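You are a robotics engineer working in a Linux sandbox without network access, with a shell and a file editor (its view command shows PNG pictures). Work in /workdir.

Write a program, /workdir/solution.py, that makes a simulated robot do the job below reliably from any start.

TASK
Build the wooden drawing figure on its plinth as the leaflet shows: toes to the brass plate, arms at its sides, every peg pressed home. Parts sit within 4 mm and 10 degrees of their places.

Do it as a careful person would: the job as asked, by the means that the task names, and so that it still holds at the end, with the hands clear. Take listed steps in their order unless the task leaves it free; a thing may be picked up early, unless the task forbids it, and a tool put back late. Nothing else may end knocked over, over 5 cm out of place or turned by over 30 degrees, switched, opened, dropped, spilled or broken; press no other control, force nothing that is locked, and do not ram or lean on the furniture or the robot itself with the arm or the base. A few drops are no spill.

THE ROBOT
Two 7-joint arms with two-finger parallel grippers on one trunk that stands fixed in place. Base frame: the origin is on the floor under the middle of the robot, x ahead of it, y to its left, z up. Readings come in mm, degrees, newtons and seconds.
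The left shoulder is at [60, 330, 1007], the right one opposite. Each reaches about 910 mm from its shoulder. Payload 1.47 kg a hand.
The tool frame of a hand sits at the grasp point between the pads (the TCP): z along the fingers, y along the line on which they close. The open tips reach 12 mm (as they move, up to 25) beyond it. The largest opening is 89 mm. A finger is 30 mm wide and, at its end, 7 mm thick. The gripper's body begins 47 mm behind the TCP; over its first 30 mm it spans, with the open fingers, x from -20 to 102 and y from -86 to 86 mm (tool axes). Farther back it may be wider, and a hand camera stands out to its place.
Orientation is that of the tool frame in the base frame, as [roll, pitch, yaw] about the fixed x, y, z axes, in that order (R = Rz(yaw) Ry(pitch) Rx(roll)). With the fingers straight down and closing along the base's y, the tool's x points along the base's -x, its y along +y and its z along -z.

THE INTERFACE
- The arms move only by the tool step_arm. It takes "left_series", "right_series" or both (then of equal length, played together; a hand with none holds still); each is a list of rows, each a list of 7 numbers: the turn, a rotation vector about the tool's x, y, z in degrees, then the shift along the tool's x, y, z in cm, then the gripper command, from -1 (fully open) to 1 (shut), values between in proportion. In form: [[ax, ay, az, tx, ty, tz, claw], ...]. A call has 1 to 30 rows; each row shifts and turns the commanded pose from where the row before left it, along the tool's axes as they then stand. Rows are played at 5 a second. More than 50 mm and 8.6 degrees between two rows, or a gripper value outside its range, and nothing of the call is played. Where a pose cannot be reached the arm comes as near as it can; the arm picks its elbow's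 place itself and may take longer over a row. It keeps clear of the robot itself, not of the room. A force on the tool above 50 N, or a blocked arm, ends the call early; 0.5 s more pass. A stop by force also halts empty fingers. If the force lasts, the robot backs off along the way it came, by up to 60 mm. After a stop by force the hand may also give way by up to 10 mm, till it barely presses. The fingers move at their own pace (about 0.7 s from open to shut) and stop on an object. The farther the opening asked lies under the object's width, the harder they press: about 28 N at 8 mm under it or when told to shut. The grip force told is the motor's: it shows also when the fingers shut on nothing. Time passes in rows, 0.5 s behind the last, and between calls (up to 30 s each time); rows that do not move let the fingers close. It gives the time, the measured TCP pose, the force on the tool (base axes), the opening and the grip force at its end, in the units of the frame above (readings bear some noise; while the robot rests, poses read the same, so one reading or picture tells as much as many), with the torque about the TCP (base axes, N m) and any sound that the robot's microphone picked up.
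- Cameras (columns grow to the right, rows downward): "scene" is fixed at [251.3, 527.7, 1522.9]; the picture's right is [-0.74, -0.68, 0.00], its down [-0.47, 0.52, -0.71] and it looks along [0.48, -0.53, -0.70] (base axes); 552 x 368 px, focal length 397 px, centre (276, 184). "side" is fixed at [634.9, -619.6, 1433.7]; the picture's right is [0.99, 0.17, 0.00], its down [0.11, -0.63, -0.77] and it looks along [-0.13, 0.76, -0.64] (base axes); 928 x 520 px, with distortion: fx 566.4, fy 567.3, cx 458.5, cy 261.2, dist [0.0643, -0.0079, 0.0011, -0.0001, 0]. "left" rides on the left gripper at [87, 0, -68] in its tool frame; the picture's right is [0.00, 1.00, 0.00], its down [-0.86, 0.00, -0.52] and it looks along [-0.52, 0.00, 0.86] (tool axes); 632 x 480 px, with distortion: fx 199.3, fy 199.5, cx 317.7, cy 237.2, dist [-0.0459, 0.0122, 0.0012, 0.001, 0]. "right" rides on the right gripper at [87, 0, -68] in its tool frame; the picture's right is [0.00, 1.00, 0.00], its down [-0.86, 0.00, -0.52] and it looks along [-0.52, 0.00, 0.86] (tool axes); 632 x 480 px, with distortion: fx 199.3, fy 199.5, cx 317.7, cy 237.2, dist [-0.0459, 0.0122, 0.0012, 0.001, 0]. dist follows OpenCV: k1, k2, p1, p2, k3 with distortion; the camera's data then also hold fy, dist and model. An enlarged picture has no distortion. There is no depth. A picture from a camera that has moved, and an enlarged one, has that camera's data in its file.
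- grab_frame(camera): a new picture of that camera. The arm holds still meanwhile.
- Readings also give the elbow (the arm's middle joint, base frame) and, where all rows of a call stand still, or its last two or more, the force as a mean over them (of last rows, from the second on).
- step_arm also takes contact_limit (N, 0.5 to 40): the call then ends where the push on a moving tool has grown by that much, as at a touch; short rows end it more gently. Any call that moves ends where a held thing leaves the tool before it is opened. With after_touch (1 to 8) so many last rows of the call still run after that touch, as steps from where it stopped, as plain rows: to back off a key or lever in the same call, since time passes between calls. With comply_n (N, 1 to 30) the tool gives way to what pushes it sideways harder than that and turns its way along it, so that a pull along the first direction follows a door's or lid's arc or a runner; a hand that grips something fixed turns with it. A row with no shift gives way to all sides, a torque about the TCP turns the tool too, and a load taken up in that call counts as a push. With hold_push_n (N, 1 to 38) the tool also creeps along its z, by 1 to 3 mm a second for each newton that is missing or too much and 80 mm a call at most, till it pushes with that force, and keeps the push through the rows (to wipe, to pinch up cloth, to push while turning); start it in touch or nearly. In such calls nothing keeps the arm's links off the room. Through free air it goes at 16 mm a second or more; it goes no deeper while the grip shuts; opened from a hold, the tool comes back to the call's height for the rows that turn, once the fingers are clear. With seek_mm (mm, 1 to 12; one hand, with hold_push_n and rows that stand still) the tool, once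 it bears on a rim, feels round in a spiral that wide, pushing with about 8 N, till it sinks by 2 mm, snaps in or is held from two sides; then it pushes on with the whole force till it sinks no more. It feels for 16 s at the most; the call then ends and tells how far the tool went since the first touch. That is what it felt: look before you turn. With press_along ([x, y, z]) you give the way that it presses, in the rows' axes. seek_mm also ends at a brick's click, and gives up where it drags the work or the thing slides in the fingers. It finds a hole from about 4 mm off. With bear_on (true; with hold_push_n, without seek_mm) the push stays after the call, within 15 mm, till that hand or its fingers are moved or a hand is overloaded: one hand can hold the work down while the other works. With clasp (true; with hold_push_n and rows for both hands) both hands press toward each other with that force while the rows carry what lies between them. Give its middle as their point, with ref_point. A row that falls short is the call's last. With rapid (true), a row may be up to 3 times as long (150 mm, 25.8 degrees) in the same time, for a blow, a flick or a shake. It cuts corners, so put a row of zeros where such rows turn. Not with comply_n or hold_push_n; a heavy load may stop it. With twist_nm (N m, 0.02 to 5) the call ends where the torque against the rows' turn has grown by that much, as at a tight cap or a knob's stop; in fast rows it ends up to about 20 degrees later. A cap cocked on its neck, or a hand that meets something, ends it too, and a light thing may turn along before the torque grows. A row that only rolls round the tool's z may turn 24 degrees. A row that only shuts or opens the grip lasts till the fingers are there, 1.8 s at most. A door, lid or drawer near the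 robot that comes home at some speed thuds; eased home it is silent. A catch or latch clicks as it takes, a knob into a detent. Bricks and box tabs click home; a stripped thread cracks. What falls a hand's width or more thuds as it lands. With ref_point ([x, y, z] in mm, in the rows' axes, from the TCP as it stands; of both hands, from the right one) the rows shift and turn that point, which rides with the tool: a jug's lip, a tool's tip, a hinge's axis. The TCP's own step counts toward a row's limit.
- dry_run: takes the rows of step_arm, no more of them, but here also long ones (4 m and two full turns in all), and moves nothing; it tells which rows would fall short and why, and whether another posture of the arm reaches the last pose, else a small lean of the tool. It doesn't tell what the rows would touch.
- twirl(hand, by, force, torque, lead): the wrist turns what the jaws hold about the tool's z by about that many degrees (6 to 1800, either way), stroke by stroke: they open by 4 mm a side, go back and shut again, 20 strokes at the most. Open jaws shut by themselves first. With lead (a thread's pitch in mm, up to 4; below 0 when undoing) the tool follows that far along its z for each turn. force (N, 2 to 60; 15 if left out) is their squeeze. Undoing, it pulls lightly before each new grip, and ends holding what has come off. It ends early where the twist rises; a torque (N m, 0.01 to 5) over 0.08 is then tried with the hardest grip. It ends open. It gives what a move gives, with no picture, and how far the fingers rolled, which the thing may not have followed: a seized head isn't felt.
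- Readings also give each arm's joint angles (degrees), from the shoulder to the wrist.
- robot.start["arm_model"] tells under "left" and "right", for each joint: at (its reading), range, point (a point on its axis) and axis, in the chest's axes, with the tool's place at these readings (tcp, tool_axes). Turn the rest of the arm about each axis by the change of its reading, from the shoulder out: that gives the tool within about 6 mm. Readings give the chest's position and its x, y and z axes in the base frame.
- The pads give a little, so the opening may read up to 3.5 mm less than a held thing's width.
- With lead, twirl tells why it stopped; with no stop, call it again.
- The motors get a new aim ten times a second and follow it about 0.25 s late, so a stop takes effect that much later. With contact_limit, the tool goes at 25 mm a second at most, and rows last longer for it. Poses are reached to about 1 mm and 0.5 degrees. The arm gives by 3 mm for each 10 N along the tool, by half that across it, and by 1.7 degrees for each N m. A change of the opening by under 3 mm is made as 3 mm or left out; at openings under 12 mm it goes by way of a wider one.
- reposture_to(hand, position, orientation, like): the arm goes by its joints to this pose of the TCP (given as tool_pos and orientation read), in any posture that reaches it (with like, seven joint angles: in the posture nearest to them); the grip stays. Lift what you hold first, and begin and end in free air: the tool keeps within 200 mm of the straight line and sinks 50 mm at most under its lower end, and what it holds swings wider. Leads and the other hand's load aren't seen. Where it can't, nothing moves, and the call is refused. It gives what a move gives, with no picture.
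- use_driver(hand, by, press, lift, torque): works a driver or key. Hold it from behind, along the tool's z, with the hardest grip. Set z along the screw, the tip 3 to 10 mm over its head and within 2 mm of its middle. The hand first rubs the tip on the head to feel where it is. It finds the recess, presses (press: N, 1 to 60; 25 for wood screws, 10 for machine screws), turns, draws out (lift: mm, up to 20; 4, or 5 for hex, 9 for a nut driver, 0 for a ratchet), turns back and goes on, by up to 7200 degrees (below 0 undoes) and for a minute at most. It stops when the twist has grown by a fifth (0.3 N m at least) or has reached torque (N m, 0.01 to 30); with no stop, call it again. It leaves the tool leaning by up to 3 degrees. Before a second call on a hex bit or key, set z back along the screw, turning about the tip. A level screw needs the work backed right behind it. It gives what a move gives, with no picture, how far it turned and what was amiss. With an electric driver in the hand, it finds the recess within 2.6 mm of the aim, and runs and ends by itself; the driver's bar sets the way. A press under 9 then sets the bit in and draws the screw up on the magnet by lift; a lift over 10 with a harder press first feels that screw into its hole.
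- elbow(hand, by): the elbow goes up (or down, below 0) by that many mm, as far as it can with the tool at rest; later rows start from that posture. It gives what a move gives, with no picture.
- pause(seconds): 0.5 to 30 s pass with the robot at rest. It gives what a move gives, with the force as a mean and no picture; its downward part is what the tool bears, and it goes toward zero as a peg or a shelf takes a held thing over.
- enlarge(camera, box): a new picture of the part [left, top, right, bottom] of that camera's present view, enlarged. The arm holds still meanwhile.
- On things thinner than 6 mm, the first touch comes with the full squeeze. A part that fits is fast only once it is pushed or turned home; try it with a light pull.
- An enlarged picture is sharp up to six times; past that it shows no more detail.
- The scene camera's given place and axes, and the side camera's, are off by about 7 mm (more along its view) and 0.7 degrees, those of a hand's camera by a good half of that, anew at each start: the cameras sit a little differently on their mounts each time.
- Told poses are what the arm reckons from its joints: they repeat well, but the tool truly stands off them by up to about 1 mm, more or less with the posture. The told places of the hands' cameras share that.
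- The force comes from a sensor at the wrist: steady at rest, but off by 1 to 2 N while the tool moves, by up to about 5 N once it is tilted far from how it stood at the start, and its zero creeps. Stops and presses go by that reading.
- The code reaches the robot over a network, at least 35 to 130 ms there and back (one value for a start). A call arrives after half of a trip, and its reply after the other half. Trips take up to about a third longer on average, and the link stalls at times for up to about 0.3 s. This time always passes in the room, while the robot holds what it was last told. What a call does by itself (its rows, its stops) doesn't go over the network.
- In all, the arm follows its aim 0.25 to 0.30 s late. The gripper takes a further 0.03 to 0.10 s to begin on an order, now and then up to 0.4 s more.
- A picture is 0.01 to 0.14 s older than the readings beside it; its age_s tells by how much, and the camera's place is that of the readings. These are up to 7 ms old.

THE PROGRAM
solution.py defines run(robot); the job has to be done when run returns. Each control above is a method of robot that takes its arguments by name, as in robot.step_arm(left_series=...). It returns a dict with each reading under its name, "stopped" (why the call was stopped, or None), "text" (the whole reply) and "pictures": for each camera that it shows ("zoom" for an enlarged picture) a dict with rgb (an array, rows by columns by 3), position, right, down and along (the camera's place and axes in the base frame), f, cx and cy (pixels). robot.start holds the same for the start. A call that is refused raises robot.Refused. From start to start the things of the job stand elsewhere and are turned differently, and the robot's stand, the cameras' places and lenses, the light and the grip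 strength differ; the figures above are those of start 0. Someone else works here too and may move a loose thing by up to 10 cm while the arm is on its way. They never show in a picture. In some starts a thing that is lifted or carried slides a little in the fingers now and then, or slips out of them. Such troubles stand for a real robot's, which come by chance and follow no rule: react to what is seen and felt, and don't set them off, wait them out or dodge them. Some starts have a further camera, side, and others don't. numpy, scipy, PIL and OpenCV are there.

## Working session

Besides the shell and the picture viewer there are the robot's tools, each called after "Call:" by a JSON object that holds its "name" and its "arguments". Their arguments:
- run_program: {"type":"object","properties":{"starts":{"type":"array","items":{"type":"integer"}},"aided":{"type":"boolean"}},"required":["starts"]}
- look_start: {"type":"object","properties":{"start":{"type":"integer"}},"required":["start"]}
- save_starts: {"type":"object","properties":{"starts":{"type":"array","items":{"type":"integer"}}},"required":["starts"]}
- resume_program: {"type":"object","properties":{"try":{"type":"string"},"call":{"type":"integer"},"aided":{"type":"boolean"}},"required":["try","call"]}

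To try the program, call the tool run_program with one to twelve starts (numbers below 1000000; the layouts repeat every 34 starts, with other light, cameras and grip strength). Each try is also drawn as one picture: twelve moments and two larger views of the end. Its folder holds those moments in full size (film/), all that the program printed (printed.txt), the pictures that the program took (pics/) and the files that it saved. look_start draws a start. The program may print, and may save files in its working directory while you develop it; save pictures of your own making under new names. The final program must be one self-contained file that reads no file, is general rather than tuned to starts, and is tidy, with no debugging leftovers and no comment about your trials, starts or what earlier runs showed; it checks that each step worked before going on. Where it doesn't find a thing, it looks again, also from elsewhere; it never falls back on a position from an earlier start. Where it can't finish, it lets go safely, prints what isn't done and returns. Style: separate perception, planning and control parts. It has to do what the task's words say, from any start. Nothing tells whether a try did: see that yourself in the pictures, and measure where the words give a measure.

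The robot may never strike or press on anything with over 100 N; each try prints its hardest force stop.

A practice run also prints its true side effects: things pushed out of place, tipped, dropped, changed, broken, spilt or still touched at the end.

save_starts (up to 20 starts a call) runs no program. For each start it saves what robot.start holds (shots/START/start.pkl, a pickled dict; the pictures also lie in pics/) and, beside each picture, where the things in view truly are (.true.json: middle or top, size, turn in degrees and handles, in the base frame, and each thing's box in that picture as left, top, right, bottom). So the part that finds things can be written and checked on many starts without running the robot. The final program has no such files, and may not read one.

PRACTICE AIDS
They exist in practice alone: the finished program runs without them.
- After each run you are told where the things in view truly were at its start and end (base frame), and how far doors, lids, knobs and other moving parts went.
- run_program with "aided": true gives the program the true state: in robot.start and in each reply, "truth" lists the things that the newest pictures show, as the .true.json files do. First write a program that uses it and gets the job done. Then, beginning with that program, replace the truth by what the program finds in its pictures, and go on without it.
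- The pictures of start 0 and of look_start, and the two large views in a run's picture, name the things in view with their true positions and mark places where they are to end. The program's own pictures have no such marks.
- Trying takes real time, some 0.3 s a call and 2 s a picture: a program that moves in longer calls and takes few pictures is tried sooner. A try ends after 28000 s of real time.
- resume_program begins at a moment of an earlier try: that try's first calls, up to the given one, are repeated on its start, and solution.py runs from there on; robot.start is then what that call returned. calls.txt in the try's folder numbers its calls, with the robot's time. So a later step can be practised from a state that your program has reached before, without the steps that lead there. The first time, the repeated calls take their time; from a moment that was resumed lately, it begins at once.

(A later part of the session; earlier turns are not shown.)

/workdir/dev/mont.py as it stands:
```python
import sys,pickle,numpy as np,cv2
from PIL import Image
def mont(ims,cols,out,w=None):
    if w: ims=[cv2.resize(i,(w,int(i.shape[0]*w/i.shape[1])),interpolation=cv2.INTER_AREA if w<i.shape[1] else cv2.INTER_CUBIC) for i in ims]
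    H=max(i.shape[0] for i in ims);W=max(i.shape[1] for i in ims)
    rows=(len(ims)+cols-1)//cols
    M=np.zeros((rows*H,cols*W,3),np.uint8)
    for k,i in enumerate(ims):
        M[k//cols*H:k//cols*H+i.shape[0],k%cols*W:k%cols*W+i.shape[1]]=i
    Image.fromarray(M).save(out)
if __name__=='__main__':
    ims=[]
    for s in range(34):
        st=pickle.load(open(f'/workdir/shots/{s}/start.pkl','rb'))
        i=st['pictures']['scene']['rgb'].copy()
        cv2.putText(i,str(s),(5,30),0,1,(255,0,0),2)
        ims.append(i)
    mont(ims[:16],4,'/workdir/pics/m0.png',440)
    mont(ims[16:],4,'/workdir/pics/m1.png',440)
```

```bash
cd /workdir; cat src/44_search.py src/46_scene.py
```

```text
class Ground:
    """Several views laid onto level planes, with their tones taken relative to those of the table."""

    CORNER, CELL, SIZE = np.array([340.0, -680.0]), 2.0, (320, 680)
    HEIGHTS = TABLE + np.array([9, 15, 23, 33, 45])

    def __init__(self, views):
        self.views = views
        self.cells = self.CORNER + self.CELL * np.moveaxis(np.indices(self.SIZE), 0, -1)
        points = self._plane(TABLE)[::4, ::4]
        self.table_tones = []
        for view in views:
            colours = sample(view.colours, view.project(points))[view.shows(points)]
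            self.table_tones.append(np.median(colours[colours[:, 1] >= np.percentile(colours[:, 1], 65)], axis=0))

    def _plane(self, z):
        return np.dstack([self.cells, np.full(self.SIZE, z)])

    def _layers(self, images, z):
        points = self._plane(z)
        layers = np.array([sample(image, view.project(points)) for view, image in zip(self.views, images)])
        layers[~np.array([view.shows(points, 1) for view in self.views])] = np.nan
        return layers

    def tones(self, z):
        """The median over the views; black where none shows the place."""
        layers = np.sort(self._layers([view.colours - tone for view, tone in zip(self.views, self.table_tones)], z), axis=0)
        counts = np.isfinite(layers).sum(0, keepdims=True)
        return np.nan_to_num(np.take_along_axis(layers, np.maximum(counts - 1, 0) // 2, 0)[0], nan=-2)

    def rectangles(self, feature, half_x, half_y, headings, count):
        """The best places for a rectangle that is full of a feature while its surroundings are not."""
        feature, cell = cv2.resize(feature, None, fx=0.5, fy=0.5, interpolation=cv2.INTER_AREA), 2 * self.CELL
        reach = int((np.hypot(half_x, half_y) + 30) / cell)
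        offsets = cell * np.moveaxis(np.mgrid[-reach:reach + 1, -reach:reach + 1], 0, -1)
        scores = []
        for angle in headings:
            outside = (np.abs(offsets @ turn(Z, angle)[:2, :2]) - (half_x, half_y)).max(-1)
            inner, ring = np.clip(0.5 - outside / cell, 0, 1), np.clip(2.5 - np.abs(outside - 9) / cell, 0, 1)
            scores.append(cv2.filter2D(feature, -1, inner / inner.sum() - ring / ring.sum()))
        scores, middles = np.array(scores), self.cells[::2, ::2] + self.CELL / 2
        for _ in range(count):
            n, row, column = np.unravel_index(np.argmax(scores), scores.shape)
            yield pose(turn(Z, headings[n]), [*middles[row, column], TABLE])
            scores[:, np.linalg.norm(middles - middles[row, column], axis=-1) < 0.9 * (half_x + half_y)] = -1

    def lightness(self, known):
        """For each of several heights, how much lighter than the table the wood is there, leaving out what is known."""
        images = []
        for view, tone in zip(self.views, self.table_tones):
            light, hue, green = cv2.split(view.colours - np.float32(tone))
            wooden = (np.abs(green) < 0.3) & (light > -0.6) & ((hue > -0.5 * tone[1]) | (light > 0.1))
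            weight = cv2.GaussianBlur(np.float32(wooden), (0, 0), 25) + 0.05
            image = np.where(wooden, light - cv2.GaussianBlur(light * wooden, (0, 0), 25) / weight, -0.15)
            image = np.clip(image, -0.3, 0.3).astype(np.float32)
            for thing in known + view.grippers:
                for hull in thing.shape.hulls[(1 + (thing.shape is PLINTH)) * (thing.shape in BASES):]:
                    corners = place(thing.pose, hull.corners)
                    if place(inverse(view.frame), corners)[:, 2].min() > 20:
                        cv2.fillConvexPoly(image, cv2.convexHull(np.int32(view.project(corners))), np.nan)
            images.append(image)
        layers = [self._layers(images, z) for z in self.HEIGHTS]
        return [(np.nansum(layer, 0) - 0.02) / (np.isfinite(layer).sum(0) + 0.7) for layer in layers]

    def blobs(self, lightness, width):
        """The middles of light patches of about a given width, the clearest first."""
        sigma = 0.3 * width / self.CELL
        response = np.array([cv2.GaussianBlur(layer, (0, 0), sigma) - cv2.GaussianBlur(layer, (0, 0), 2 * sigma)
                             for layer in lightness], np.float32)
        best = response.max(0)
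        size = 2 * int(0.3 * width / self.CELL) + 1
        rows, columns = np.nonzero((best == cv2.dilate(best, np.ones((size, size), np.uint8))) & (best > 0.01))
        points = np.c_[self.cells[rows, columns], self.HEIGHTS[response.argmax(0)[rows, columns]] - 5]
        return points[np.argsort(-best[rows, columns])]


def spread_directions(count):
    n = np.arange(count) + 0.5
    z, angle = 1 - 2 * n / count, n * np.pi * (3 - np.sqrt(5))
    return np.c_[np.sqrt(1 - z ** 2) * np.cos(angle), np.sqrt(1 - z ** 2) * np.sin(angle), z]


class Templates:
    """The outlines of one shape from all sides, to find it near a place however it is turned."""

    POINTS, BINS, WINDOW = 40, 12, 8

    def __init__(self, shape):
        self.shape, self.cell = shape, max(1.2, shape.radius / 15)
        self.directions = spread_directions(300)
        self.points, self.tangents = np.zeros((2, len(self.directions), self.POINTS, 3))
        for n, direction in enumerate(self.directions):
            points, tangents, _ = outline(shape, shape.middle + 1000 * direction, 150)
            chosen = np.linspace(0, len(points) - 1, self.POINTS).astype(int)
            self.points[n], self.tangents[n] = points[chosen] - shape.middle, tangents[chosen]
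        spins = np.radians(np.arange(0, 360 / shape.symmetry, 15) if shape.symmetry else [0])
        axes = np.array([turn_onto(Z, axis) for axis in spread_directions(220 if shape.symmetry else 400)])
        self.rotations = (axes[:, None] @ about(2, spins)).reshape(-1, 3, 3)
        self.rest = -(self.rotations[:, 2] @ (shape.corners - shape.middle).T).min(1)

    @classmethod
    @functools.cache
    def of(cls, shape):
        return cls(shape)

    def _responses(self, view, centre, axes, known):
        """For each direction, how clearly an edge shows in each cell of a small map around a place."""
        half = int(self.shape.radius / self.cell) + self.WINDOW + 2
        size, fine = 2 * half + 1, 2 * int(np.ceil(view.scale(centre) * self.cell / 2))

        def grid(factor):
            steps = ((np.arange(size * factor) + 0.5) / factor - 0.5 - half) * self.cell
            return centre + steps[:, None, None] * axes[1] + steps[:, None] * axes[0]

        colours = cv2.resize(sample(view.colours, view.project(grid(fine))), (2 * size,) * 2, interpolation=cv2.INTER_AREA)
        tensor = edge_tensor(colours - cv2.GaussianBlur(colours, (0, 0), 2.5), 0.7)
        cells = grid(1).reshape(-1, 3)
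        unseen = hidden(cells + 6 * axes[2], view.eye, known + view.grippers, 1.0) | ~view.shows(cells)
        responses = []
        for angle in np.arange(self.BINS) * np.pi / self.BINS:
            strength = cv2.dilate(edge_strength(tensor, np.cos(angle), np.sin(angle)), np.ones((2, 2), np.uint8))[1::2, 1::2]
            responses.append(np.where(unseen.reshape(size, size), 0.3, strength ** 2 / (strength ** 2 + 0.02 ** 2)))
        return np.uint8(255 * np.array(responses)), half

    def _scores(self, view, centre, known):
        """For each rotation and each shift across the line of sight, how well the outline matches."""
        sight = unit(view.eye - centre)
        axes = turn_onto(Z, sight).T
        responses, half = self._responses(view, centre, axes, known)
        nearest = np.argmax(sight @ self.rotations @ self.directions.T, axis=1)
        onto = np.swapaxes(axes[:2] @ self.rotations, 1, 2)
        cells = np.round(self.points[nearest] @ onto / self.cell).astype(int) + half - self.WINDOW
        along = self.tangents[nearest] @ onto
        bins = np.round(np.arctan2(along[..., 0], -along[..., 1]) / np.pi * self.BINS).astype(int) % self.BINS
        windows = np.lib.stride_tricks.sliding_window_view(responses, (2 * self.WINDOW + 1,) * 2, (1, 2))
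        scores = np.zeros((len(cells), *windows.shape[-2:]), np.uint16)
        for n in range(self.POINTS):
            scores += windows[bins[:, n], cells[:, n, 1], cells[:, n, 0]]
        return scores / np.float32(255 * self.POINTS), axes

    def guesses(self, centre, views, known, count):
        """The likeliest poses near a place, all different, each with its score."""
        maps = [self._scores(view, centre, known) for view in views]
        promising = np.argsort(-sum(scores.max((1, 2)) for scores, _ in maps))[:200]
        shifts = np.moveaxis(np.mgrid[-7:8, -7:8, -4:5], 0, -1).reshape(-1, 3)
        total = 0
        for scores, axes in maps:
            columns, rows = np.clip(np.round(axes[:2] @ shifts.T).astype(int) + self.WINDOW, 0, 2 * self.WINDOW)
            total = total + scores[promising][:, rows, columns] / len(maps)
        middles = centre + shifts * self.cell
        total[middles[:, 2] < TABLE + self.rest[promising, None] - 2 * self.cell] = 0
        found = []
        for n in np.argsort(-total.max(1)):
            rotation, middle = self.rotations[promising[n]], middles[np.argmax(total[n])]
            frame = pose(rotation, middle - rotation @ self.shape.middle)
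            if all(unlike(self.shape, frame, taken)[1] > 28 for _, taken in found):
                found.append((float(total[n].max()), frame))
            if len(found) == count:
                break
        return found


def likenesses(shape, frame, near):
    """The poses in which a shape looks as it does in a given one; of a round shape's, the nearest to another pose."""
    if shape.symmetry:
        return [frame @ pose(turn(Z, 360 * n / shape.symmetry)) for n in range(shape.symmetry)]
    return [pose(turn_onto(near[:3, 2], frame[:3, 2]) @ near[:3, :3], frame[:3, 3])]


def unlike(shape, a, b):
    """How far a shape's middle is shifted, and by what angle it is turned, between two poses."""
    return (np.linalg.norm(place(a, shape.middle) - place(b, shape.middle)),
            min(apart(like, b)[1] for like in likenesses(shape, a, b)))


def best_views(point, views, known, count):
    """The views that show a place largest, with nothing known in the way."""
    probes = point + 8 * np.array([X, -X, Y, -Y, Z])
    shares = [(view.shows(probes, 10) & ~hidden(probes, view.eye, known + view.grippers, 0)).mean() for view in views]
    ranked = sorted(zip(shares, views), key=lambda pair: -pair[0] * pair[1].scale(point))
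    return [view for share, view in ranked if share > 0.5][:count]


def match_near(shape, centre, views, known, tries=5):
    """The pose near a place in which a shape best fits the views, as a thing, with its agreement."""
    views = best_views(centre, views, known, 5)
    best = 0.0, None
    if not views:
        return best
    guesses = Templates.of(shape).guesses(centre, views[:4], known, tries)
    for score, frame in guesses:
        if score > max(0.45, 0.88 * guesses[0][0]):
            thing = Thing(shape, frame)
            Adjustment([thing], views, known).run((3, 3, 2.5, 2, 2, 1.5, 1.2, 1, 1), 80)
            best = max(best, (agreement(thing, views, known, 0.6), thing), key=lambda pair: pair[0])
    return best


def tie_of(thing):
    """What is known of a thing's pose from the way in which it stands."""
    if thing.shape in BASES or thing.shape is LEAFLET:
        return Tie(thing, seat(*thing.pose[:2, 3], TABLE, heading(thing.pose)), (30, 30, 0.2, 0.05, 0.05, 20))
    if thing.base is None:
        return Tie(thing, thing.pose.copy(), (3, 3, 3, 6, 6, 6))
    play = 0.4 + 0.003 * thing.seat[2, 3] if thing.shape.pegs else 3
    return Tie(thing, thing.seat, (play, play, 0.6, 1.2, 1.2, 10 if thing.shape.symmetry else 0.2), thing.base)


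def settle(things, views, others=(), reaches=(3, 2, 1.5, 1, 0.8, 0.8), **freedoms):
    return Adjustment(things, views, others, [tie_of(thing) for thing in things], **freedoms).run(reaches)


def recheck(part, views, others):
    """Refits a loose part close to where it was seen before, and gives its agreement."""
    tilt = 3 if part.base is None else 1
    tie = Tie(part, part.pose.copy(), (2.5, 2.5, 0.6, tilt, tilt, 6), axes=part.pose[:3, :3].T)
    Adjustment([part], views, others, [tie]).run((4, 3, 2, 1.5, 1, 0.8))
    return agreement(part, views, others, 0.6)


def fit_held(part, tool, views, others):
    """Refits a part in the fingers, where it may have slid, and gives its agreement. The first view sets the frame."""
    def fit(frame, slide, reaches):
        trial = Thing(part.shape, frame)
        tie = Tie(trial, frame.copy(), (slide, 0.3 * slide, slide, slide, 2 * slide, slide), axes=frame[:3, :3].T @ tool[:3, :3])
        Adjustment([trial], views, others, [tie], loose_views=views[1:]).run(reaches)
        return agreement(trial, views, others, 0.6), trial.pose

    found = [fit(part.pose, 2, (3, 2, 1.5, 1, 0.8, 0.8))]
    if found[0][0] < 0.7:
        pinch = tool @ pose(None, 16 * Z)
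        for angle, slide in itertools.product((0, -14, 14), (0, 5)):
            moved = shifted(pinch @ pose(turn(Y, angle)) @ inverse(pinch) @ part.pose, -slide * Z)
            found.append(fit(moved, 5, (6, 5, 4, 3, 2, 1.5, 1, 0.8, 0.8)))
    score, part.pose = max(found, key=lambda pair: pair[0] + 0.05 * (pair is found[0]))
    return score


def fit_figure(scene, views, carried=()):
    """Refits the figure to close views. The first view sets the frame; parts that are carried help to match the rest."""
    plinth, parts = scene.plinth, list(scene.figure.values())[1:]
    ties = [Tie(plinth, plinth.pose.copy(), (3, 3, 0.8, 0.05, 0.05, 1.5))] + [tie_of(part) for part in parts]
    ties += [Tie(part, part.pose.copy(), (1, 1, 1, 1.5, 1.5, 1.5)) for part in carried]
    things = [plinth, *parts, *carried]
    Adjustment(things, views, scene.things(things), ties, loose_views=views[1:]).run((4, 3, 2, 1.5, 1, 0.8, 0.8))


def overlap(a, b):
    """How deeply two things reach into each other."""
    if np.linalg.norm(a.middle - b.middle) > a.shape.radius + b.shape.radius:
        return 0.0
    points = place(inverse(b.pose) @ a.pose, np.vstack([a.shape.skin[::3], a.shape.middle]))
    return max(hull.depth(points).max() for hull in b.shape.hulls)


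class Scene:
    """All that is known to be on the table."""

    def __init__(self, plinth, boards, leaflet):
        self.plinth, self.boards, self.leaflet = plinth, boards, leaflet
        self.figure = {"plinth": plinth}  # the places of the figure that are filled
        self.loose = []

    def things(self, without=()):
        everything = [*self.figure.values(), *self.boards, *self.loose, self.leaflet]
        return [thing for thing in everything if thing is not None and thing not in without]

    def front(self):
        """The x from which on there is surely table: where the boards begin."""
        return float(np.mean([board.middle[0] for board in self.boards])) - 85

    def target(self, step):
        """Where the part of a step belongs: upright, facing as the plinth does, over the holes of its bearers."""
        bearers = [self.figure[name] for name in step.bearers]
        frames = [bearer.pose if bearer is self.plinth else bearer.pose @ inverse(bearer.seat) for bearer in bearers]
        return pose((self.plinth.pose @ step.seat)[:3, :3], np.mean([place(frame, step.seat[:3, 3]) for frame in frames], 0))

    def missing(self):
        """The kinds of the parts that are neither built in nor seen, the largest first."""
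        shapes = [step.shape for step in STEPS]
        for thing in self.things():
            if thing.shape in shapes:
                shapes.remove(thing.shape)
        return sorted(shapes, key=lambda shape: -shape.radius)


class Survey:
    """Reads a scene from pictures of the whole table."""

    ROUGH = (14, 10, 8, 6, 4, 3, 2, 2, 1.5)
    GREY, BROWN, PAPER = (-0.25, -0.49, -0.1), (-0.5, -0.02, -0.18), (0.2, -0.33, -0.09)  # tones, against the table's
    LIKELY, FOUND, SURE = 0.33, 0.42, 0.66  # agreements

    def __init__(self, views):
        self.views, self.ground = views, Ground(views)
        self.tones = self.ground.tones(TABLE + BOARD_TOP)

    def _like(self, tone):
        return np.exp(-0.5 * np.sum(((self.tones - tone) / (0.25, 0.15, 0.07)) ** 2, axis=-1))

    def _best(self, shape, frames, others=()):
        """The best fitting of several guesses, with its agreement."""
        things = [Thing(shape, frame) for frame in frames]
        for thing in things:
            settle([thing], self.views, others, self.ROUGH)
        return max(((agreement(thing, self.views, others, 1.0), thing) for thing in things), key=lambda pair: pair[0])

    def fixtures(self, **calibration):
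        """The plinth, the boards and the leaflet. The cameras' mounts can be calibrated on them."""
        slabs = [Thing(LEG_BOARD, frame) for frame in self.ground.rectangles(self._like(self.GREY), 85, 85, range(0, 90, 3), 2)]
        settle(slabs, self.views, reaches=self.ROUGH, **calibration)
        turns = [pose(turn(Z, angle)) for angle in range(0, 360, 90)]
        racks = [max((Thing(TRUNK_BOARD, slab.pose @ quarter) for quarter in turns), key=self._rack_agreement) for slab in slabs]
        trunk = max(racks, key=self._rack_agreement)
        legs = max((Thing(LEG_BOARD, slabs[1 - racks.index(trunk)].pose @ quarter) for quarter in turns), key=self._filling)
        boards = [board for board in (legs, trunk) if agreement(board, self.views, [], 1.5) > 0.4]
        score, plinth = self._best(PLINTH, map(self._toward_plate, self.ground.rectangles(
            self._like(self.BROWN), 60, 50, range(0, 180, 4), 2)), boards)
        if score < 0.4 or len(boards) < 2:
            return None
        strips = self.ground.rectangles(self._like(self.PAPER), 210, 20, range(-120, -58, 2), 3)
        _, leaflet = self._best(LEAFLET, [strip @ seat(x, 68, 0) for strip in strips for x in range(-45, 46, 18)], boards)
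        return Scene(plinth, boards, leaflet)

    def _rack_agreement(self, board):
        arms = [Thing(shape, board.pose @ where) for shape, _, where in PACKING if shape is ARM]
        return agreement(board, self.views, arms, 2.0)

    def _filling(self, board):
        """How well the holes of a board and the parts that should stand in them show."""
        parts = [Thing(shape, board.pose @ where) for shape, base, where in PACKING if base is board.shape]
        return agreement(board, self.views, [], 1.2) + 0.1 * sum(agreement(part, self.views, [], 1.5) for part in parts)

    def _toward_plate(self, frame):
        """Of the plinth's two ways round, that with the light brass plate at its front."""
        def brassiness(candidate):
            plate = place(candidate, [(x, y, 0) for x in range(-18, 19, 3) for y in (-45, -42, -39)])
            tones = sample(self.tones, (plate[None, :, 1::-1] - Ground.CORNER[::-1]) / Ground.CELL)[0]
            return np.mean(tones @ [1, 0.5, 1])

        return max((frame, frame @ pose(turn(Z, 180))), key=brassiness)

    def seated(self, shape, base, where, known):
        """The part in a seat, if the pictures show it there."""
        views = best_views(place(base.pose @ where, shape.middle), self.views, [], 6)
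        swings = (0, -25, 25, -50, 50) if shape is ARM or shape is FOOT or shape is CHEST else (0,)
        for swing in swings:
            part = Thing(shape, base.pose @ where @ seat(0, 0, 0, swing), base, where @ seat(0, 0, 0, swing))
            settle([part], views, known, (3, 2, 1.5, 1.5, 1, 1))
            distance, angle = apart(part.pose, base.pose @ part.seat)
            score = agreement(part, views, known, 0.8)
            if score > self.FOUND and distance < 6 and lean(part.pose) < 6:
                part.seat = inverse(base.pose) @ seat(*place(base.pose, where[:3, 3]), heading(part.pose))
                return part
        return None

    def known_parts(self, scene, before, pressed):
        """Enters the parts that stand in the figure or on the boards, and those that still lie where they did before."""
        for step in STEPS:
            if step.name in pressed:
                scene.figure[step.name] = Thing(step.shape, scene.plinth.pose @ step.seat, scene.plinth, step.seat)
            elif before is not None and pressed.issuperset(step.bearers):
                part = self.seated(step.shape, scene.plinth, step.seat, scene.things())
                scene.figure.update({step.name: part} if part else {})
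        for part in before.loose if before else ():
            if part.base is None and recheck(Thing(part.shape, part.pose), self.views, scene.things()) > self.FOUND:
                scene.loose.append(part)
        for shape, base_shape, where in PACKING:
            if shape in scene.missing():
                board = next(board for board in scene.boards if board.shape is base_shape)
                scene.loose += filter(None, [self.seated(shape, board, where, scene.things())])

    def strays(self, scene, depth):
        """Guesses at the parts that lie about, the best first, from so many light patches for each kind."""
        lightness = self.ground.lightness(scene.things())
        known, wanted, guesses = scene.things(), scene.missing(), []
        for shape in dict.fromkeys(wanted):
            blobs = (blob for blob in self.ground.blobs(lightness, shape.girth) if not covered(blob, known))
            for blob in itertools.islice(blobs, depth):
                score, part = match_near(shape, blob, self.views, known) if shape in wanted else (0, None)
                if score > self.LIKELY and all(overlap(part, thing) < 4 for thing in known):
                    guesses.append((score, part))
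                    if score > self.SURE:
                        known.append(part)
                        wanted.remove(shape)
        distinct = []
        for _, part in sorted(guesses, key=lambda guess: -guess[0]):
            if all(overlap(part, taken) < 4 for taken in distinct):
                distinct.append(part)
        return distinct


def covered(point, things):
    return any(hull.depth(place(inverse(thing.pose), point)) > 0 for thing in things for hull in thing.shape.hulls)
```

```bash
cd /workdir; cat src/60_space.py; cat dev/x3.py dev/dbg.py dev/data.py dev/load.py
```

```text
# ======================================================================================================================
# PLANNING
# ======================================================================================================================

# What may stand on the table before it has been seen.
UNSEEN = [Thing(Shape("unseen", [block(300, half_y, 0, height)], spacing=100), seat(x + 300, y, TABLE))
          for x, y, half_y, height in ((400, 0, 500, 100), (520, 0, 500, 180), (780, 200, 300, 270))]


class Relief:
    """The height of all that stands on the table, seen from above in cells of 1 mm."""

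    CORNER, SIZE, COARSE = np.array([200, -700]), (850, 1400), 5

    def __init__(self, things):
        self.heights = np.full(self.SIZE, TABLE, np.float32)
        self.heights[970 - self.CORNER[0]:] = 1010  # the furniture behind the table
        self._grown = {}
        for thing in things:
            for hull in thing.shape.hulls:
                self._add(hull, thing.pose)

    def _add(self, hull, frame):
        corners = place(frame, hull.corners)[:, :2] - self.CORNER
        low = np.clip(corners.min(0).astype(int) - 1, 0, self.SIZE)
        high = np.clip(corners.max(0).astype(int) + 3, 0, self.SIZE)
        cells = np.stack(np.meshgrid(*map(np.arange, low, high), indexing="ij"), -1) + self.CORNER
        origins = place(inverse(frame), np.dstack([cells, np.zeros(cells.shape[:2])]))
        bottom, top = hull.span(origins, frame[2, :3], 0.2)
        window = self.heights[low[0]:high[0], low[1]:high[1]]
        np.maximum(window, np.where(top > bottom, top, 0), out=window, casting="unsafe")

    def headroom(self, points, margin):
        """How high each point is over all that lies within a margin beside it."""
        cell = 1 if margin < 10 else self.COARSE
        if margin not in self._grown:
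            pooled = cv2.dilate(self.heights, np.ones((cell, cell), np.uint8))[::cell, ::cell]
            offsets = np.arange(-int(margin / cell), int(margin / cell) + 1) * cell
            self._grown[margin] = cv2.dilate(pooled, (np.hypot(*np.meshgrid(offsets, offsets)) <= margin).astype(np.uint8))
        heights = self._grown[margin]
        rows, columns = (np.clip((points[..., n] - self.CORNER[n]) / cell + 0.5, 0, heights.shape[n] - 1).astype(np.int32)
                         for n in (0, 1))
        return points[..., 2] - heights[rows, columns]


def awkwardness(side, joints):
    """A cost for postures: low for a high elbow and for joints that are far from their ends."""
    linkage = LINKAGES[side]
    elbow = linkage.links(joints)[4]
    return ((1300 - elbow[..., 2]) / 120 + (joints[..., 0] / 110) ** 2 + (joints[..., 2] / 90) ** 2
            + 0.4 * (joints[..., 4] / 90) ** 2 + (np.maximum(0, 40 - linkage.slack(joints)) / 14) ** 2
            + (np.maximum(0, 58 - joints[..., 3]) / 12) ** 2 + (np.maximum(0, joints[..., 5] - 110) / 12) ** 2)


class Space:
    """Where one arm is free to be, given the things on the table, the other arm and what the hand carries."""

    BERTH = 22  # kept around the hand on its way through the air
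    GAP = 25  # kept to the other arm
    POST = np.array([30.0, 0.0])

    def __init__(self, side, relief, other_joints=None, opening=FULL_OPENING, load=None):
        self.side, self.linkage, self.relief = side, LINKAGES[side], relief
        self.other_balls = None if other_joints is None else LINKAGES[other(side)].balls(other_joints)
        self.hand = np.concatenate([Gripper.at(opening).coarse] + ([] if load is None else [load]))
        self.gap = self.GAP

    def arm_clear(self, joints):
        """Whether the links keep off the room, the other arm and each other."""
        balls, radii = self.linkage.balls(joints), Linkage.RADII
        links, sizes = balls[..., 3:10, :], radii[3:10]
        clear = ((self.relief.headroom(links, 60) > sizes + 8) & (self.relief.headroom(links, 85) > sizes / 2)).all(-1)
        clear &= (np.linalg.norm(balls[..., 2:, :2] - self.POST, axis=-1) > radii[2:] + 70).all(-1)
        clear &= (gaps(balls[..., 8:, :], radii[8:], balls[..., :4, :], radii[:4]) > 0).all((-1, -2))
        clear &= (gaps(balls[..., 11:, :], radii[11:], balls[..., 4:7, :], radii[4:7]) > 0).all((-1, -2))
        if self.other_balls is not None:
            clear &= (gaps(balls, radii, self.other_balls, radii) > self.gap).all((-1, -2))
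        return clear

    def rise_needed(self, tool):
        """How far the hand has to go up from a pose to be in free air."""
        return max(0.0, self.BERTH + 3 - self.relief.headroom(place(tool, self.hand), self.BERTH + 5).min())

    def clear(self, joints):
        *_, tool, _, _, tcp = self.linkage.links(joints)
        points = tcp[..., None, :] + self.hand @ np.swapaxes(tool, -1, -2)
        return self.arm_clear(joints) & (self.relief.headroom(points, self.BERTH).min(-1) > self.BERTH - 5)

    def within_reach(self, target):
        return np.linalg.norm(place(target, -Linkage.HAND[2] * Z) - self.linkage.shoulder) < 720

    def effort(self, target):
        """The cost of the best posture for a tool pose; infinite where there is none."""
        joints = self.linkage.postures(target, step=7.0) if self.within_reach(target) else []
        return awkwardness(self.side, joints[self.arm_clear(joints)]).min(initial=np.inf) if len(joints) else np.inf

    def posture(self, target, near=None, rise=0.0):
        """The best posture for a tool pose, as it stands a given height over the pose, and its cost."""
        joints = self.linkage.postures(target)
        joints = joints[self.arm_clear(joints)]
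        costs = awkwardness(self.side, joints)
        if near is not None:
            costs = costs + (((joints - near) / [90, 90, 90, 120, 150, 150, 200]) ** 2).sum(-1)
        for n in np.argsort(costs)[:6:2]:
            above = self.linkage.follow(joints[n], shifted(target, rise * Z)) if rise else joints[n]
            if above is not None and self.arm_clear(above) and np.abs(above - joints[n]).max() < 30 + rise / 3:
                return above, costs[n]
        return None, np.inf

    def passable(self, a, b):
        count = int(np.abs((b - a) * [1, 1, 1, 1, 0.6, 0.6, 0.3]).max() / 1.5) + 2
        return self.clear(np.linspace(a, b, count + 1)[1:-1]).all()

    def route(self, start, goal, random):
        """Postures to pass through on straight lines in joint space; None where no way is found."""
        if self.passable(start, goal):
            return [goal]
        trees = [[start]], [[goal]]
        for attempt in range(600):
            grown, far = trees[attempt % 2], trees[1 - attempt % 2]
            branch = grown[random.integers(len(grown)) if attempt > 40 else 0]
            if attempt % 4 < 2:
                shift = random.normal(0, 50, 3) + (-40, 0, 90)
                node = self.linkage.follow(branch[-1], shifted(self.linkage.tool(branch[-1]), shift))
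            else:
                node = branch[-1] + (far[0][0] - branch[-1]) * random.uniform(0, 0.6) + random.normal(0, 15, 7)
            if node is None or self.linkage.slack(node) < 8 or not self.clear(node) or not self.passable(branch[-1], node):
                continue
            grown.append(branch + [node])
            for twig in (far[0], far[-1]):
                if self.passable(node, twig[-1]):
                    path = grown[-1] + twig[::-1]
                    return self._straightened(path[::-1] if attempt % 2 else path)
        return None

    def _straightened(self, path):
        result, here = [], 0
        while here < len(path) - 1:
            here = next(n for n in range(len(path) - 1, here, -1) if n == here + 1 or self.passable(path[here], path[n]))
            result.append(path[here])
        return result


def gaps(a, a_radii, b, b_radii):
    return np.linalg.norm(a[..., :, None, :] - b[..., None, :, :], axis=-1) - a_radii[:, None] - b_radii

def _run(J):
    J.update(STEPS[:2]);rig=J.rig;c=J.scene.plinth.pose[:3,3]+18*Z
    for side,az in (('right',-150),('left',150)):
        rig.park(other(side))
        for el,dist in ((15,190),(45,190),(75,190)):
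            for roll in range(0,360,60):
                d=bearing(az,el);T=camera_pose(c+dist*d,c,turn(d,roll)@Z);sp=rig.space(side)
                q=None if sp.rise_needed(T) else sp.posture(T,J.hands[side].joints)[0]
                if q is None: continue
                try: rig.travel(side,q)
                except Setback as e: L(e);continue
                J.hands[side].rest();v=rig.picture(side,c,130);_EV.append(('cal',v.n,side,el,roll,J.hands[side].joints))
Job.run=_run


# ---------------- debugging (not part of the final program)
import pickle,time,traceback,os
np.set_printoptions(precision=1,suppress=True,linewidth=200)
_LOG=open('log.txt','w');_T0=time.time();_J=[None];_N=[0];_VIEWS=[]
def L(*a):
    _LOG.write('%4.0f '%(_J[0].rig.link.readings.get('time',0) if _J[0] else 0)+' '.join(('%.2f'%x if isinstance(x,float) else str(x)) for x in a)+'\n');_LOG.flush()
_print=print
def print(*a):
    L('>>',*a)
    if 'pressed home' not in a[0]: _print(*a)
def _overlay(v,things,others,tag):
    im=v.rgb.copy()
    for t in things:
        try: tr=Trace(t,v,list(things)+list(others),250)
        except Exception: continue
        if len(tr)==0: continue
        for p,q in zip(v.project(place(t.pose,tr.points)),tr.matches(.6)): cv2.circle(im,(int(p[0]*16),int(p[1]*16)),14,(0,255,0) if q>.5 else (255,0,80),-1,cv2.LINE_AA,4)
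    cv2.putText(im,'%d %s'%(v.n,tag),(5,25),0,.8,(0,255,255),2);os.makedirs('ov',exist_ok=True);cv2.imwrite('ov/%03d.jpg'%v.n,im[...,::-1])
_vi=View.__init__
def _vinit(s,picture,mount,grippers):
    _vi(s,picture,mount,grippers);s.rgb=picture['rgb'];s.n=_N[0];_N[0]+=1
    d=dict(picture);d['rgb']=cv2.imencode('.jpg',d['rgb'],[1,97])[1];J=_J[0]
    d.update(n=s.n,cam=[k for k,m in J.rig.mounts.items() if m is mount][0],tools={k:h.tool for k,h in J.hands.items()},openings={k:h.opening for k,h in J.hands.items()},truth=J.rig.link.readings.get('truth'));_VIEWS.append(d)
View.__init__=_vinit
def _dump(sc): return None if sc is None else dict(things=[(t.shape.name,t.pose.copy(),t.base is not None) for t in sc.things()],figure=list(sc.figure))
_EV=[]
def _wrap(owner,name,after=None,before=None):
    f=getattr(owner,name) if not isinstance(owner,dict) else owner[name]
    def g(*a,**k):
        pre=before(*a,**k) if before else None;t=time.process_time();r=f(*a,**k)
        if after:
            try: after(r,pre,time.process_time()-t,*a,**k)
            except Exception: L('dbg',traceback.format_exc())
        return r
    if isinstance(owner,dict): owner[name]=g
    else: setattr(owner,name,g)
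G=globals()
def _d(a,b):
    return (b[:3,3]-a[:3,3]).round(1),np.degrees(to_rotvec(b[:3,:3]@a[:3,:3].T)).round(1)
_wrap(G,'recheck',lambda r,p,t,part,views,o:(L('recheck',part.shape.name,r,*_d(p,part.pose),'v',views[0].n),len(views)<3 and _overlay(views[0],[part],o,'recheck %.2f'%r)),lambda part,*a:part.pose.copy())
def _a_held(r,p,t,part,tool,views,o):
    L('held',part.shape.name,r,*_d(inverse(tool)@p,inverse(tool)@part.pose),'v',[v.n for v in views]);_EV.append(('held',part.shape.name,p,part.pose.copy(),tool,[v.n for v in views],_dump(_J[0].scene)))
    for v in views: _overlay(v,[part],o,'held %.2f'%r)
_wrap(G,'fit_held',_a_held,lambda part,*a:part.pose.copy())
def _a_fig(r,p,t,sc,views,carried=()):
    top=list(sc.figure.values())[-2:];o=sc.things()+list(carried)
    L('figure',*_d(p,top[-1].pose),['%.2f'%agreement(x,views,o,.6) for x in top+list(carried)],'dev',*_d(sc.plinth.pose@top[-1].seat if top[-1].seat is not None else p,top[-1].pose),'v',[v.n for v in views],'cam',views[-1].correction[:3,3])
    for v in views: _overlay(v,list(sc.figure.values())+list(carried),sc.things(list(sc.figure.values())),'figure')
_wrap(G,'fit_figure',_a_fig,lambda sc,*a:list(sc.figure.values())[-1].pose.copy())
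def _a_pick(r,p,t,P,parts,f):
    part,s,mv=r
    if part is None: return L('plan NONE')
    L('PLAN',part.shape.name,'lean %.0f'%lean(part.pose),part.middle.round(),s.side,'MOVE' if mv else 'direct' if P.note[1] else 'HANDOVER','cost',float(P.note[0]),'w',float(s.grip.width),'open',float(s.opening),'tilt %.0f'%angle_between(s.tool[:3,2],-Z),'cpu %.0f'%t)
_wrap(Planner,'pick',_a_pick,lambda P,*a:_EV.append(('plan',P.shape.name,_dump(P.scene))))
_wrap(Planner,'placing',lambda r,p,t,*a:L('placing',r and (r.side,round(float(r.cost),1),r.tool[:3,2].round(1))))
def _a_match(r,p,t,shape,centre,views,known,*a,**k):
    if len(views)<4 and r[1] is not None:
        L('  match',shape.name,r[0],centre.round(),r[1].middle.round(),'lean %.0f'%lean(r[1].pose),[v.n for v in views])
        if r[0]>getattr(views[0],'best',0):
            views[0].best=r[0]
            for v in views: _overlay(v,[r[1]],known,'%s %.2f'%(shape.name,r[0]))
_wrap(G,'match_near',_a_match)
_wrap(Job,'survey',lambda r,p,t,J:(L('surveyed cpu %.0f missing'%t,[s.name for s in J.scene.missing()],'plinth',J.scene.plinth.pose[:2,3],'%.1f'%heading(J.scene.plinth.pose),'leaflet',J.scene.leaflet.pose[:2,3].round(),'%.0f'%heading(J.scene.leaflet.pose)),_EV.append(('survey',p,_N[0],_dump(J.scene)))),lambda J:_N[0])
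_wrap(Hand,'creep',lambda r,p,t,h,T,*a:L('creep',h.side,(h.tool-T)[:3,3],'F',h.force-p,r or ''),lambda h,*a:h.force)
_wrap(Hand,'grip',lambda r,p,t,h,o:o==0 and L('shut',h.side,h.opening))
_wrap(Job,'hand_over',lambda r,p,t,*a:L('handed',r.side),lambda J,g,m:L('HANDOVER',m.frame[:3,3].round(),'w',float(m.grip.width),'gap',float(Handover.gaps(g.hold,Handover.extents(m.grip,-1)[None])[0])))
_wrap(Job,'lay_down',None,lambda J,h:L('LAY'))
_hp=Hand.press
def _press(h,at,unloaded,limit,deepest):
    g=h.glide;tr=[];z0=h.tool[:3,3]
    def gl(*a,**k):
        n=h.link.snaps;r=g(*a,**k);f=h.force-unloaded;tr.append('%.1f:%.0f%s'%(h.tool[2,3]-deepest,f[2],'*'*(h.link.snaps-n)));tr_l.append(np.hypot(*f[:2]));return r
    tr_l=[];h.glide=gl
    try: r=_hp(h,at,unloaded,limit,deepest)
    finally: del h.glide
    L('press',r,*tr,'lat %.1f'%max(tr_l),(h.tool[:3,3]-z0)[:2]);return r
Hand.press=_press
_lc=Link.call
def _call(s,name,**k):
    r=_lc(s,name,**k);x=[l for l in r['text'].splitlines() if l.startswith('heard')]
    if x or (r.get('stopped') and 'contact_limit' not in k): L('   !',name,*x,r.get('stopped') or '')
    return r
Link.call=_call
def run(robot):
    J=_J[0]=Job(robot)
    try: J.run()
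    except Exception: print(traceback.format_exc())
    finally:
        pickle.dump(dict(views=_VIEWS,events=_EV,mounts={k:m.correction for k,m in J.rig.mounts.items()}),open('dump.pkl','wb'));L('real %.0f cpu %.0f'%(time.time()-_T0,time.process_time()))
import os
def dataset():
    return sorted(glob.glob('/workdir/runs/022_start*/survey.pkl'))+sorted(glob.glob('/workdir/runs/02[3-9]_start*/survey.pkl'))
def load(path):
    d=pickle.load(open(path,'rb'));mounts={s:Mount() for s in SIDES};views=[];truth={}
    for x in d:
        x=dict(x);x['rgb']=cv2.imdecode(x['rgb'],1)
        v=View(x,mounts[x['cam']],[Thing(Gripper.at(x['openings'][s]),x['tools'][s]) for s in SIDES]);v.rgb=x['rgb'];v.tag=x.get('tag');v.side=x['cam'];v.raw=x
        views.append(v)
        for t in [t for t in x['truth'] or [] if t['name'] in SHAPES]: truth[(t['name'],tuple(t['centre']))]=t
    return views,mounts,list(truth.values())
SHAPES={'wooden foot':FOOT,'wooden shin':SHIN,'wooden thigh':THIGH,'wooden pelvis':PELVIS,'waist ball':WAIST,'wooden chest piece':CHEST,'wooden neck':NECK,'wooden head':HEAD,'wooden arm':ARM,'figure plinth':PLINTH,'leg board':LEG_BOARD,'trunk board':TRUNK_BOARD,'figure leaflet':LEAFLET}
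def from_truth(t):
    sh=SHAPES[t['name']];R=turn(Z,t['yaw']);return Thing(sh,pose(R,np.array(t['centre'])-R@sh.middle))
def overlay(v,things,others=(),k=1,tol=0.5,crop=None,count=300):
    im=cv2.resize(v.rgb,None,fx=k,fy=k,interpolation=cv2.INTER_CUBIC)
    for t in things:
        tr=Trace(t,v,list(things)+list(others),count)
        if len(tr)==0: continue
        px=(v.project(place(t.pose,tr.points))+.5)*k-.5;m=tr.matches(tol)
        for p,q in zip(px,m): cv2.circle(im,(int(p[0]*16),int(p[1]*16)),12,(0,255,0) if q>.5 else (255,0,80),-1,cv2.LINE_AA,4)
    if crop is not None:
        c=(v.project(crop[0])+.5)*k;r=int(crop[1]*v.scale(crop[0])*k)
        im=cv2.getRectSubPix(im,(2*r,2*r),(float(int(c[0]))-.5,float(int(c[1]))-.5))
    return im
LOG=[]
def finger_pairs(views): return [(Thing(finger_plates(v.raw['openings'][v.side]),v.grippers[SIDES.index(v.side)].pose),v) for v in views if v.tag=='fingers']
BY={s.name:s for s in SHAPES.values()}
def rundump(pat):
    d=pickle.load(open(sorted(glob.glob('/workdir/runs/%s*/dump.pkl'%pat))[-1],'rb'));mounts={s:Mount(d['mounts'][s].copy()) for s in SIDES}
    def view(n):
        x=dict(d['views'][n]);x['rgb']=cv2.imdecode(x['rgb'],1)
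        v=View(x,mounts[x['cam']],[Thing(Gripper.at(x['openings'][s]),x['tools'][s]) for s in SIDES]);v.rgb=x['rgb'];v.side=x['cam'];v.raw=x;v.n=n;return v
    return d,mounts,view
def undump(sd):
    T=[Thing(BY[n],p.copy()) for n,p,_ in sd['things']];k=len(sd['figure'])
    sc=Scene(T[0],T[k:k+2],T[-1])
    for name,t in zip(sd['figure'][1:],T[1:k]):
        t.base=T[0];t.seat=[s for s in STEPS if s.name==name][0].seat;sc.figure[name]=t
    sc.loose=T[k+2:-1]
    for t,(_,_,seated) in zip(sc.loose,sd['things'][k+2:-1]):
        if seated: t.base=min(sc.boards,key=lambda b:np.linalg.norm(b.middle-t.middle));t.seat=inverse(t.base.pose)@t.pose
    return sc
def corr(T): return np.r_[T[:3,3],np.degrees(to_rotvec(T[:3,:3]))]
import glob,sys,pickle,time
sys.path.insert(0,'/workdir/dev')
for _f in sorted(glob.glob('/workdir/src/*.py')): exec(compile(open(_f).read(),_f,'exec'))
from mont import mont
np.set_printoptions(precision=2,suppress=True,linewidth=200)
exec(open('/workdir/dev/data.py').read())
```

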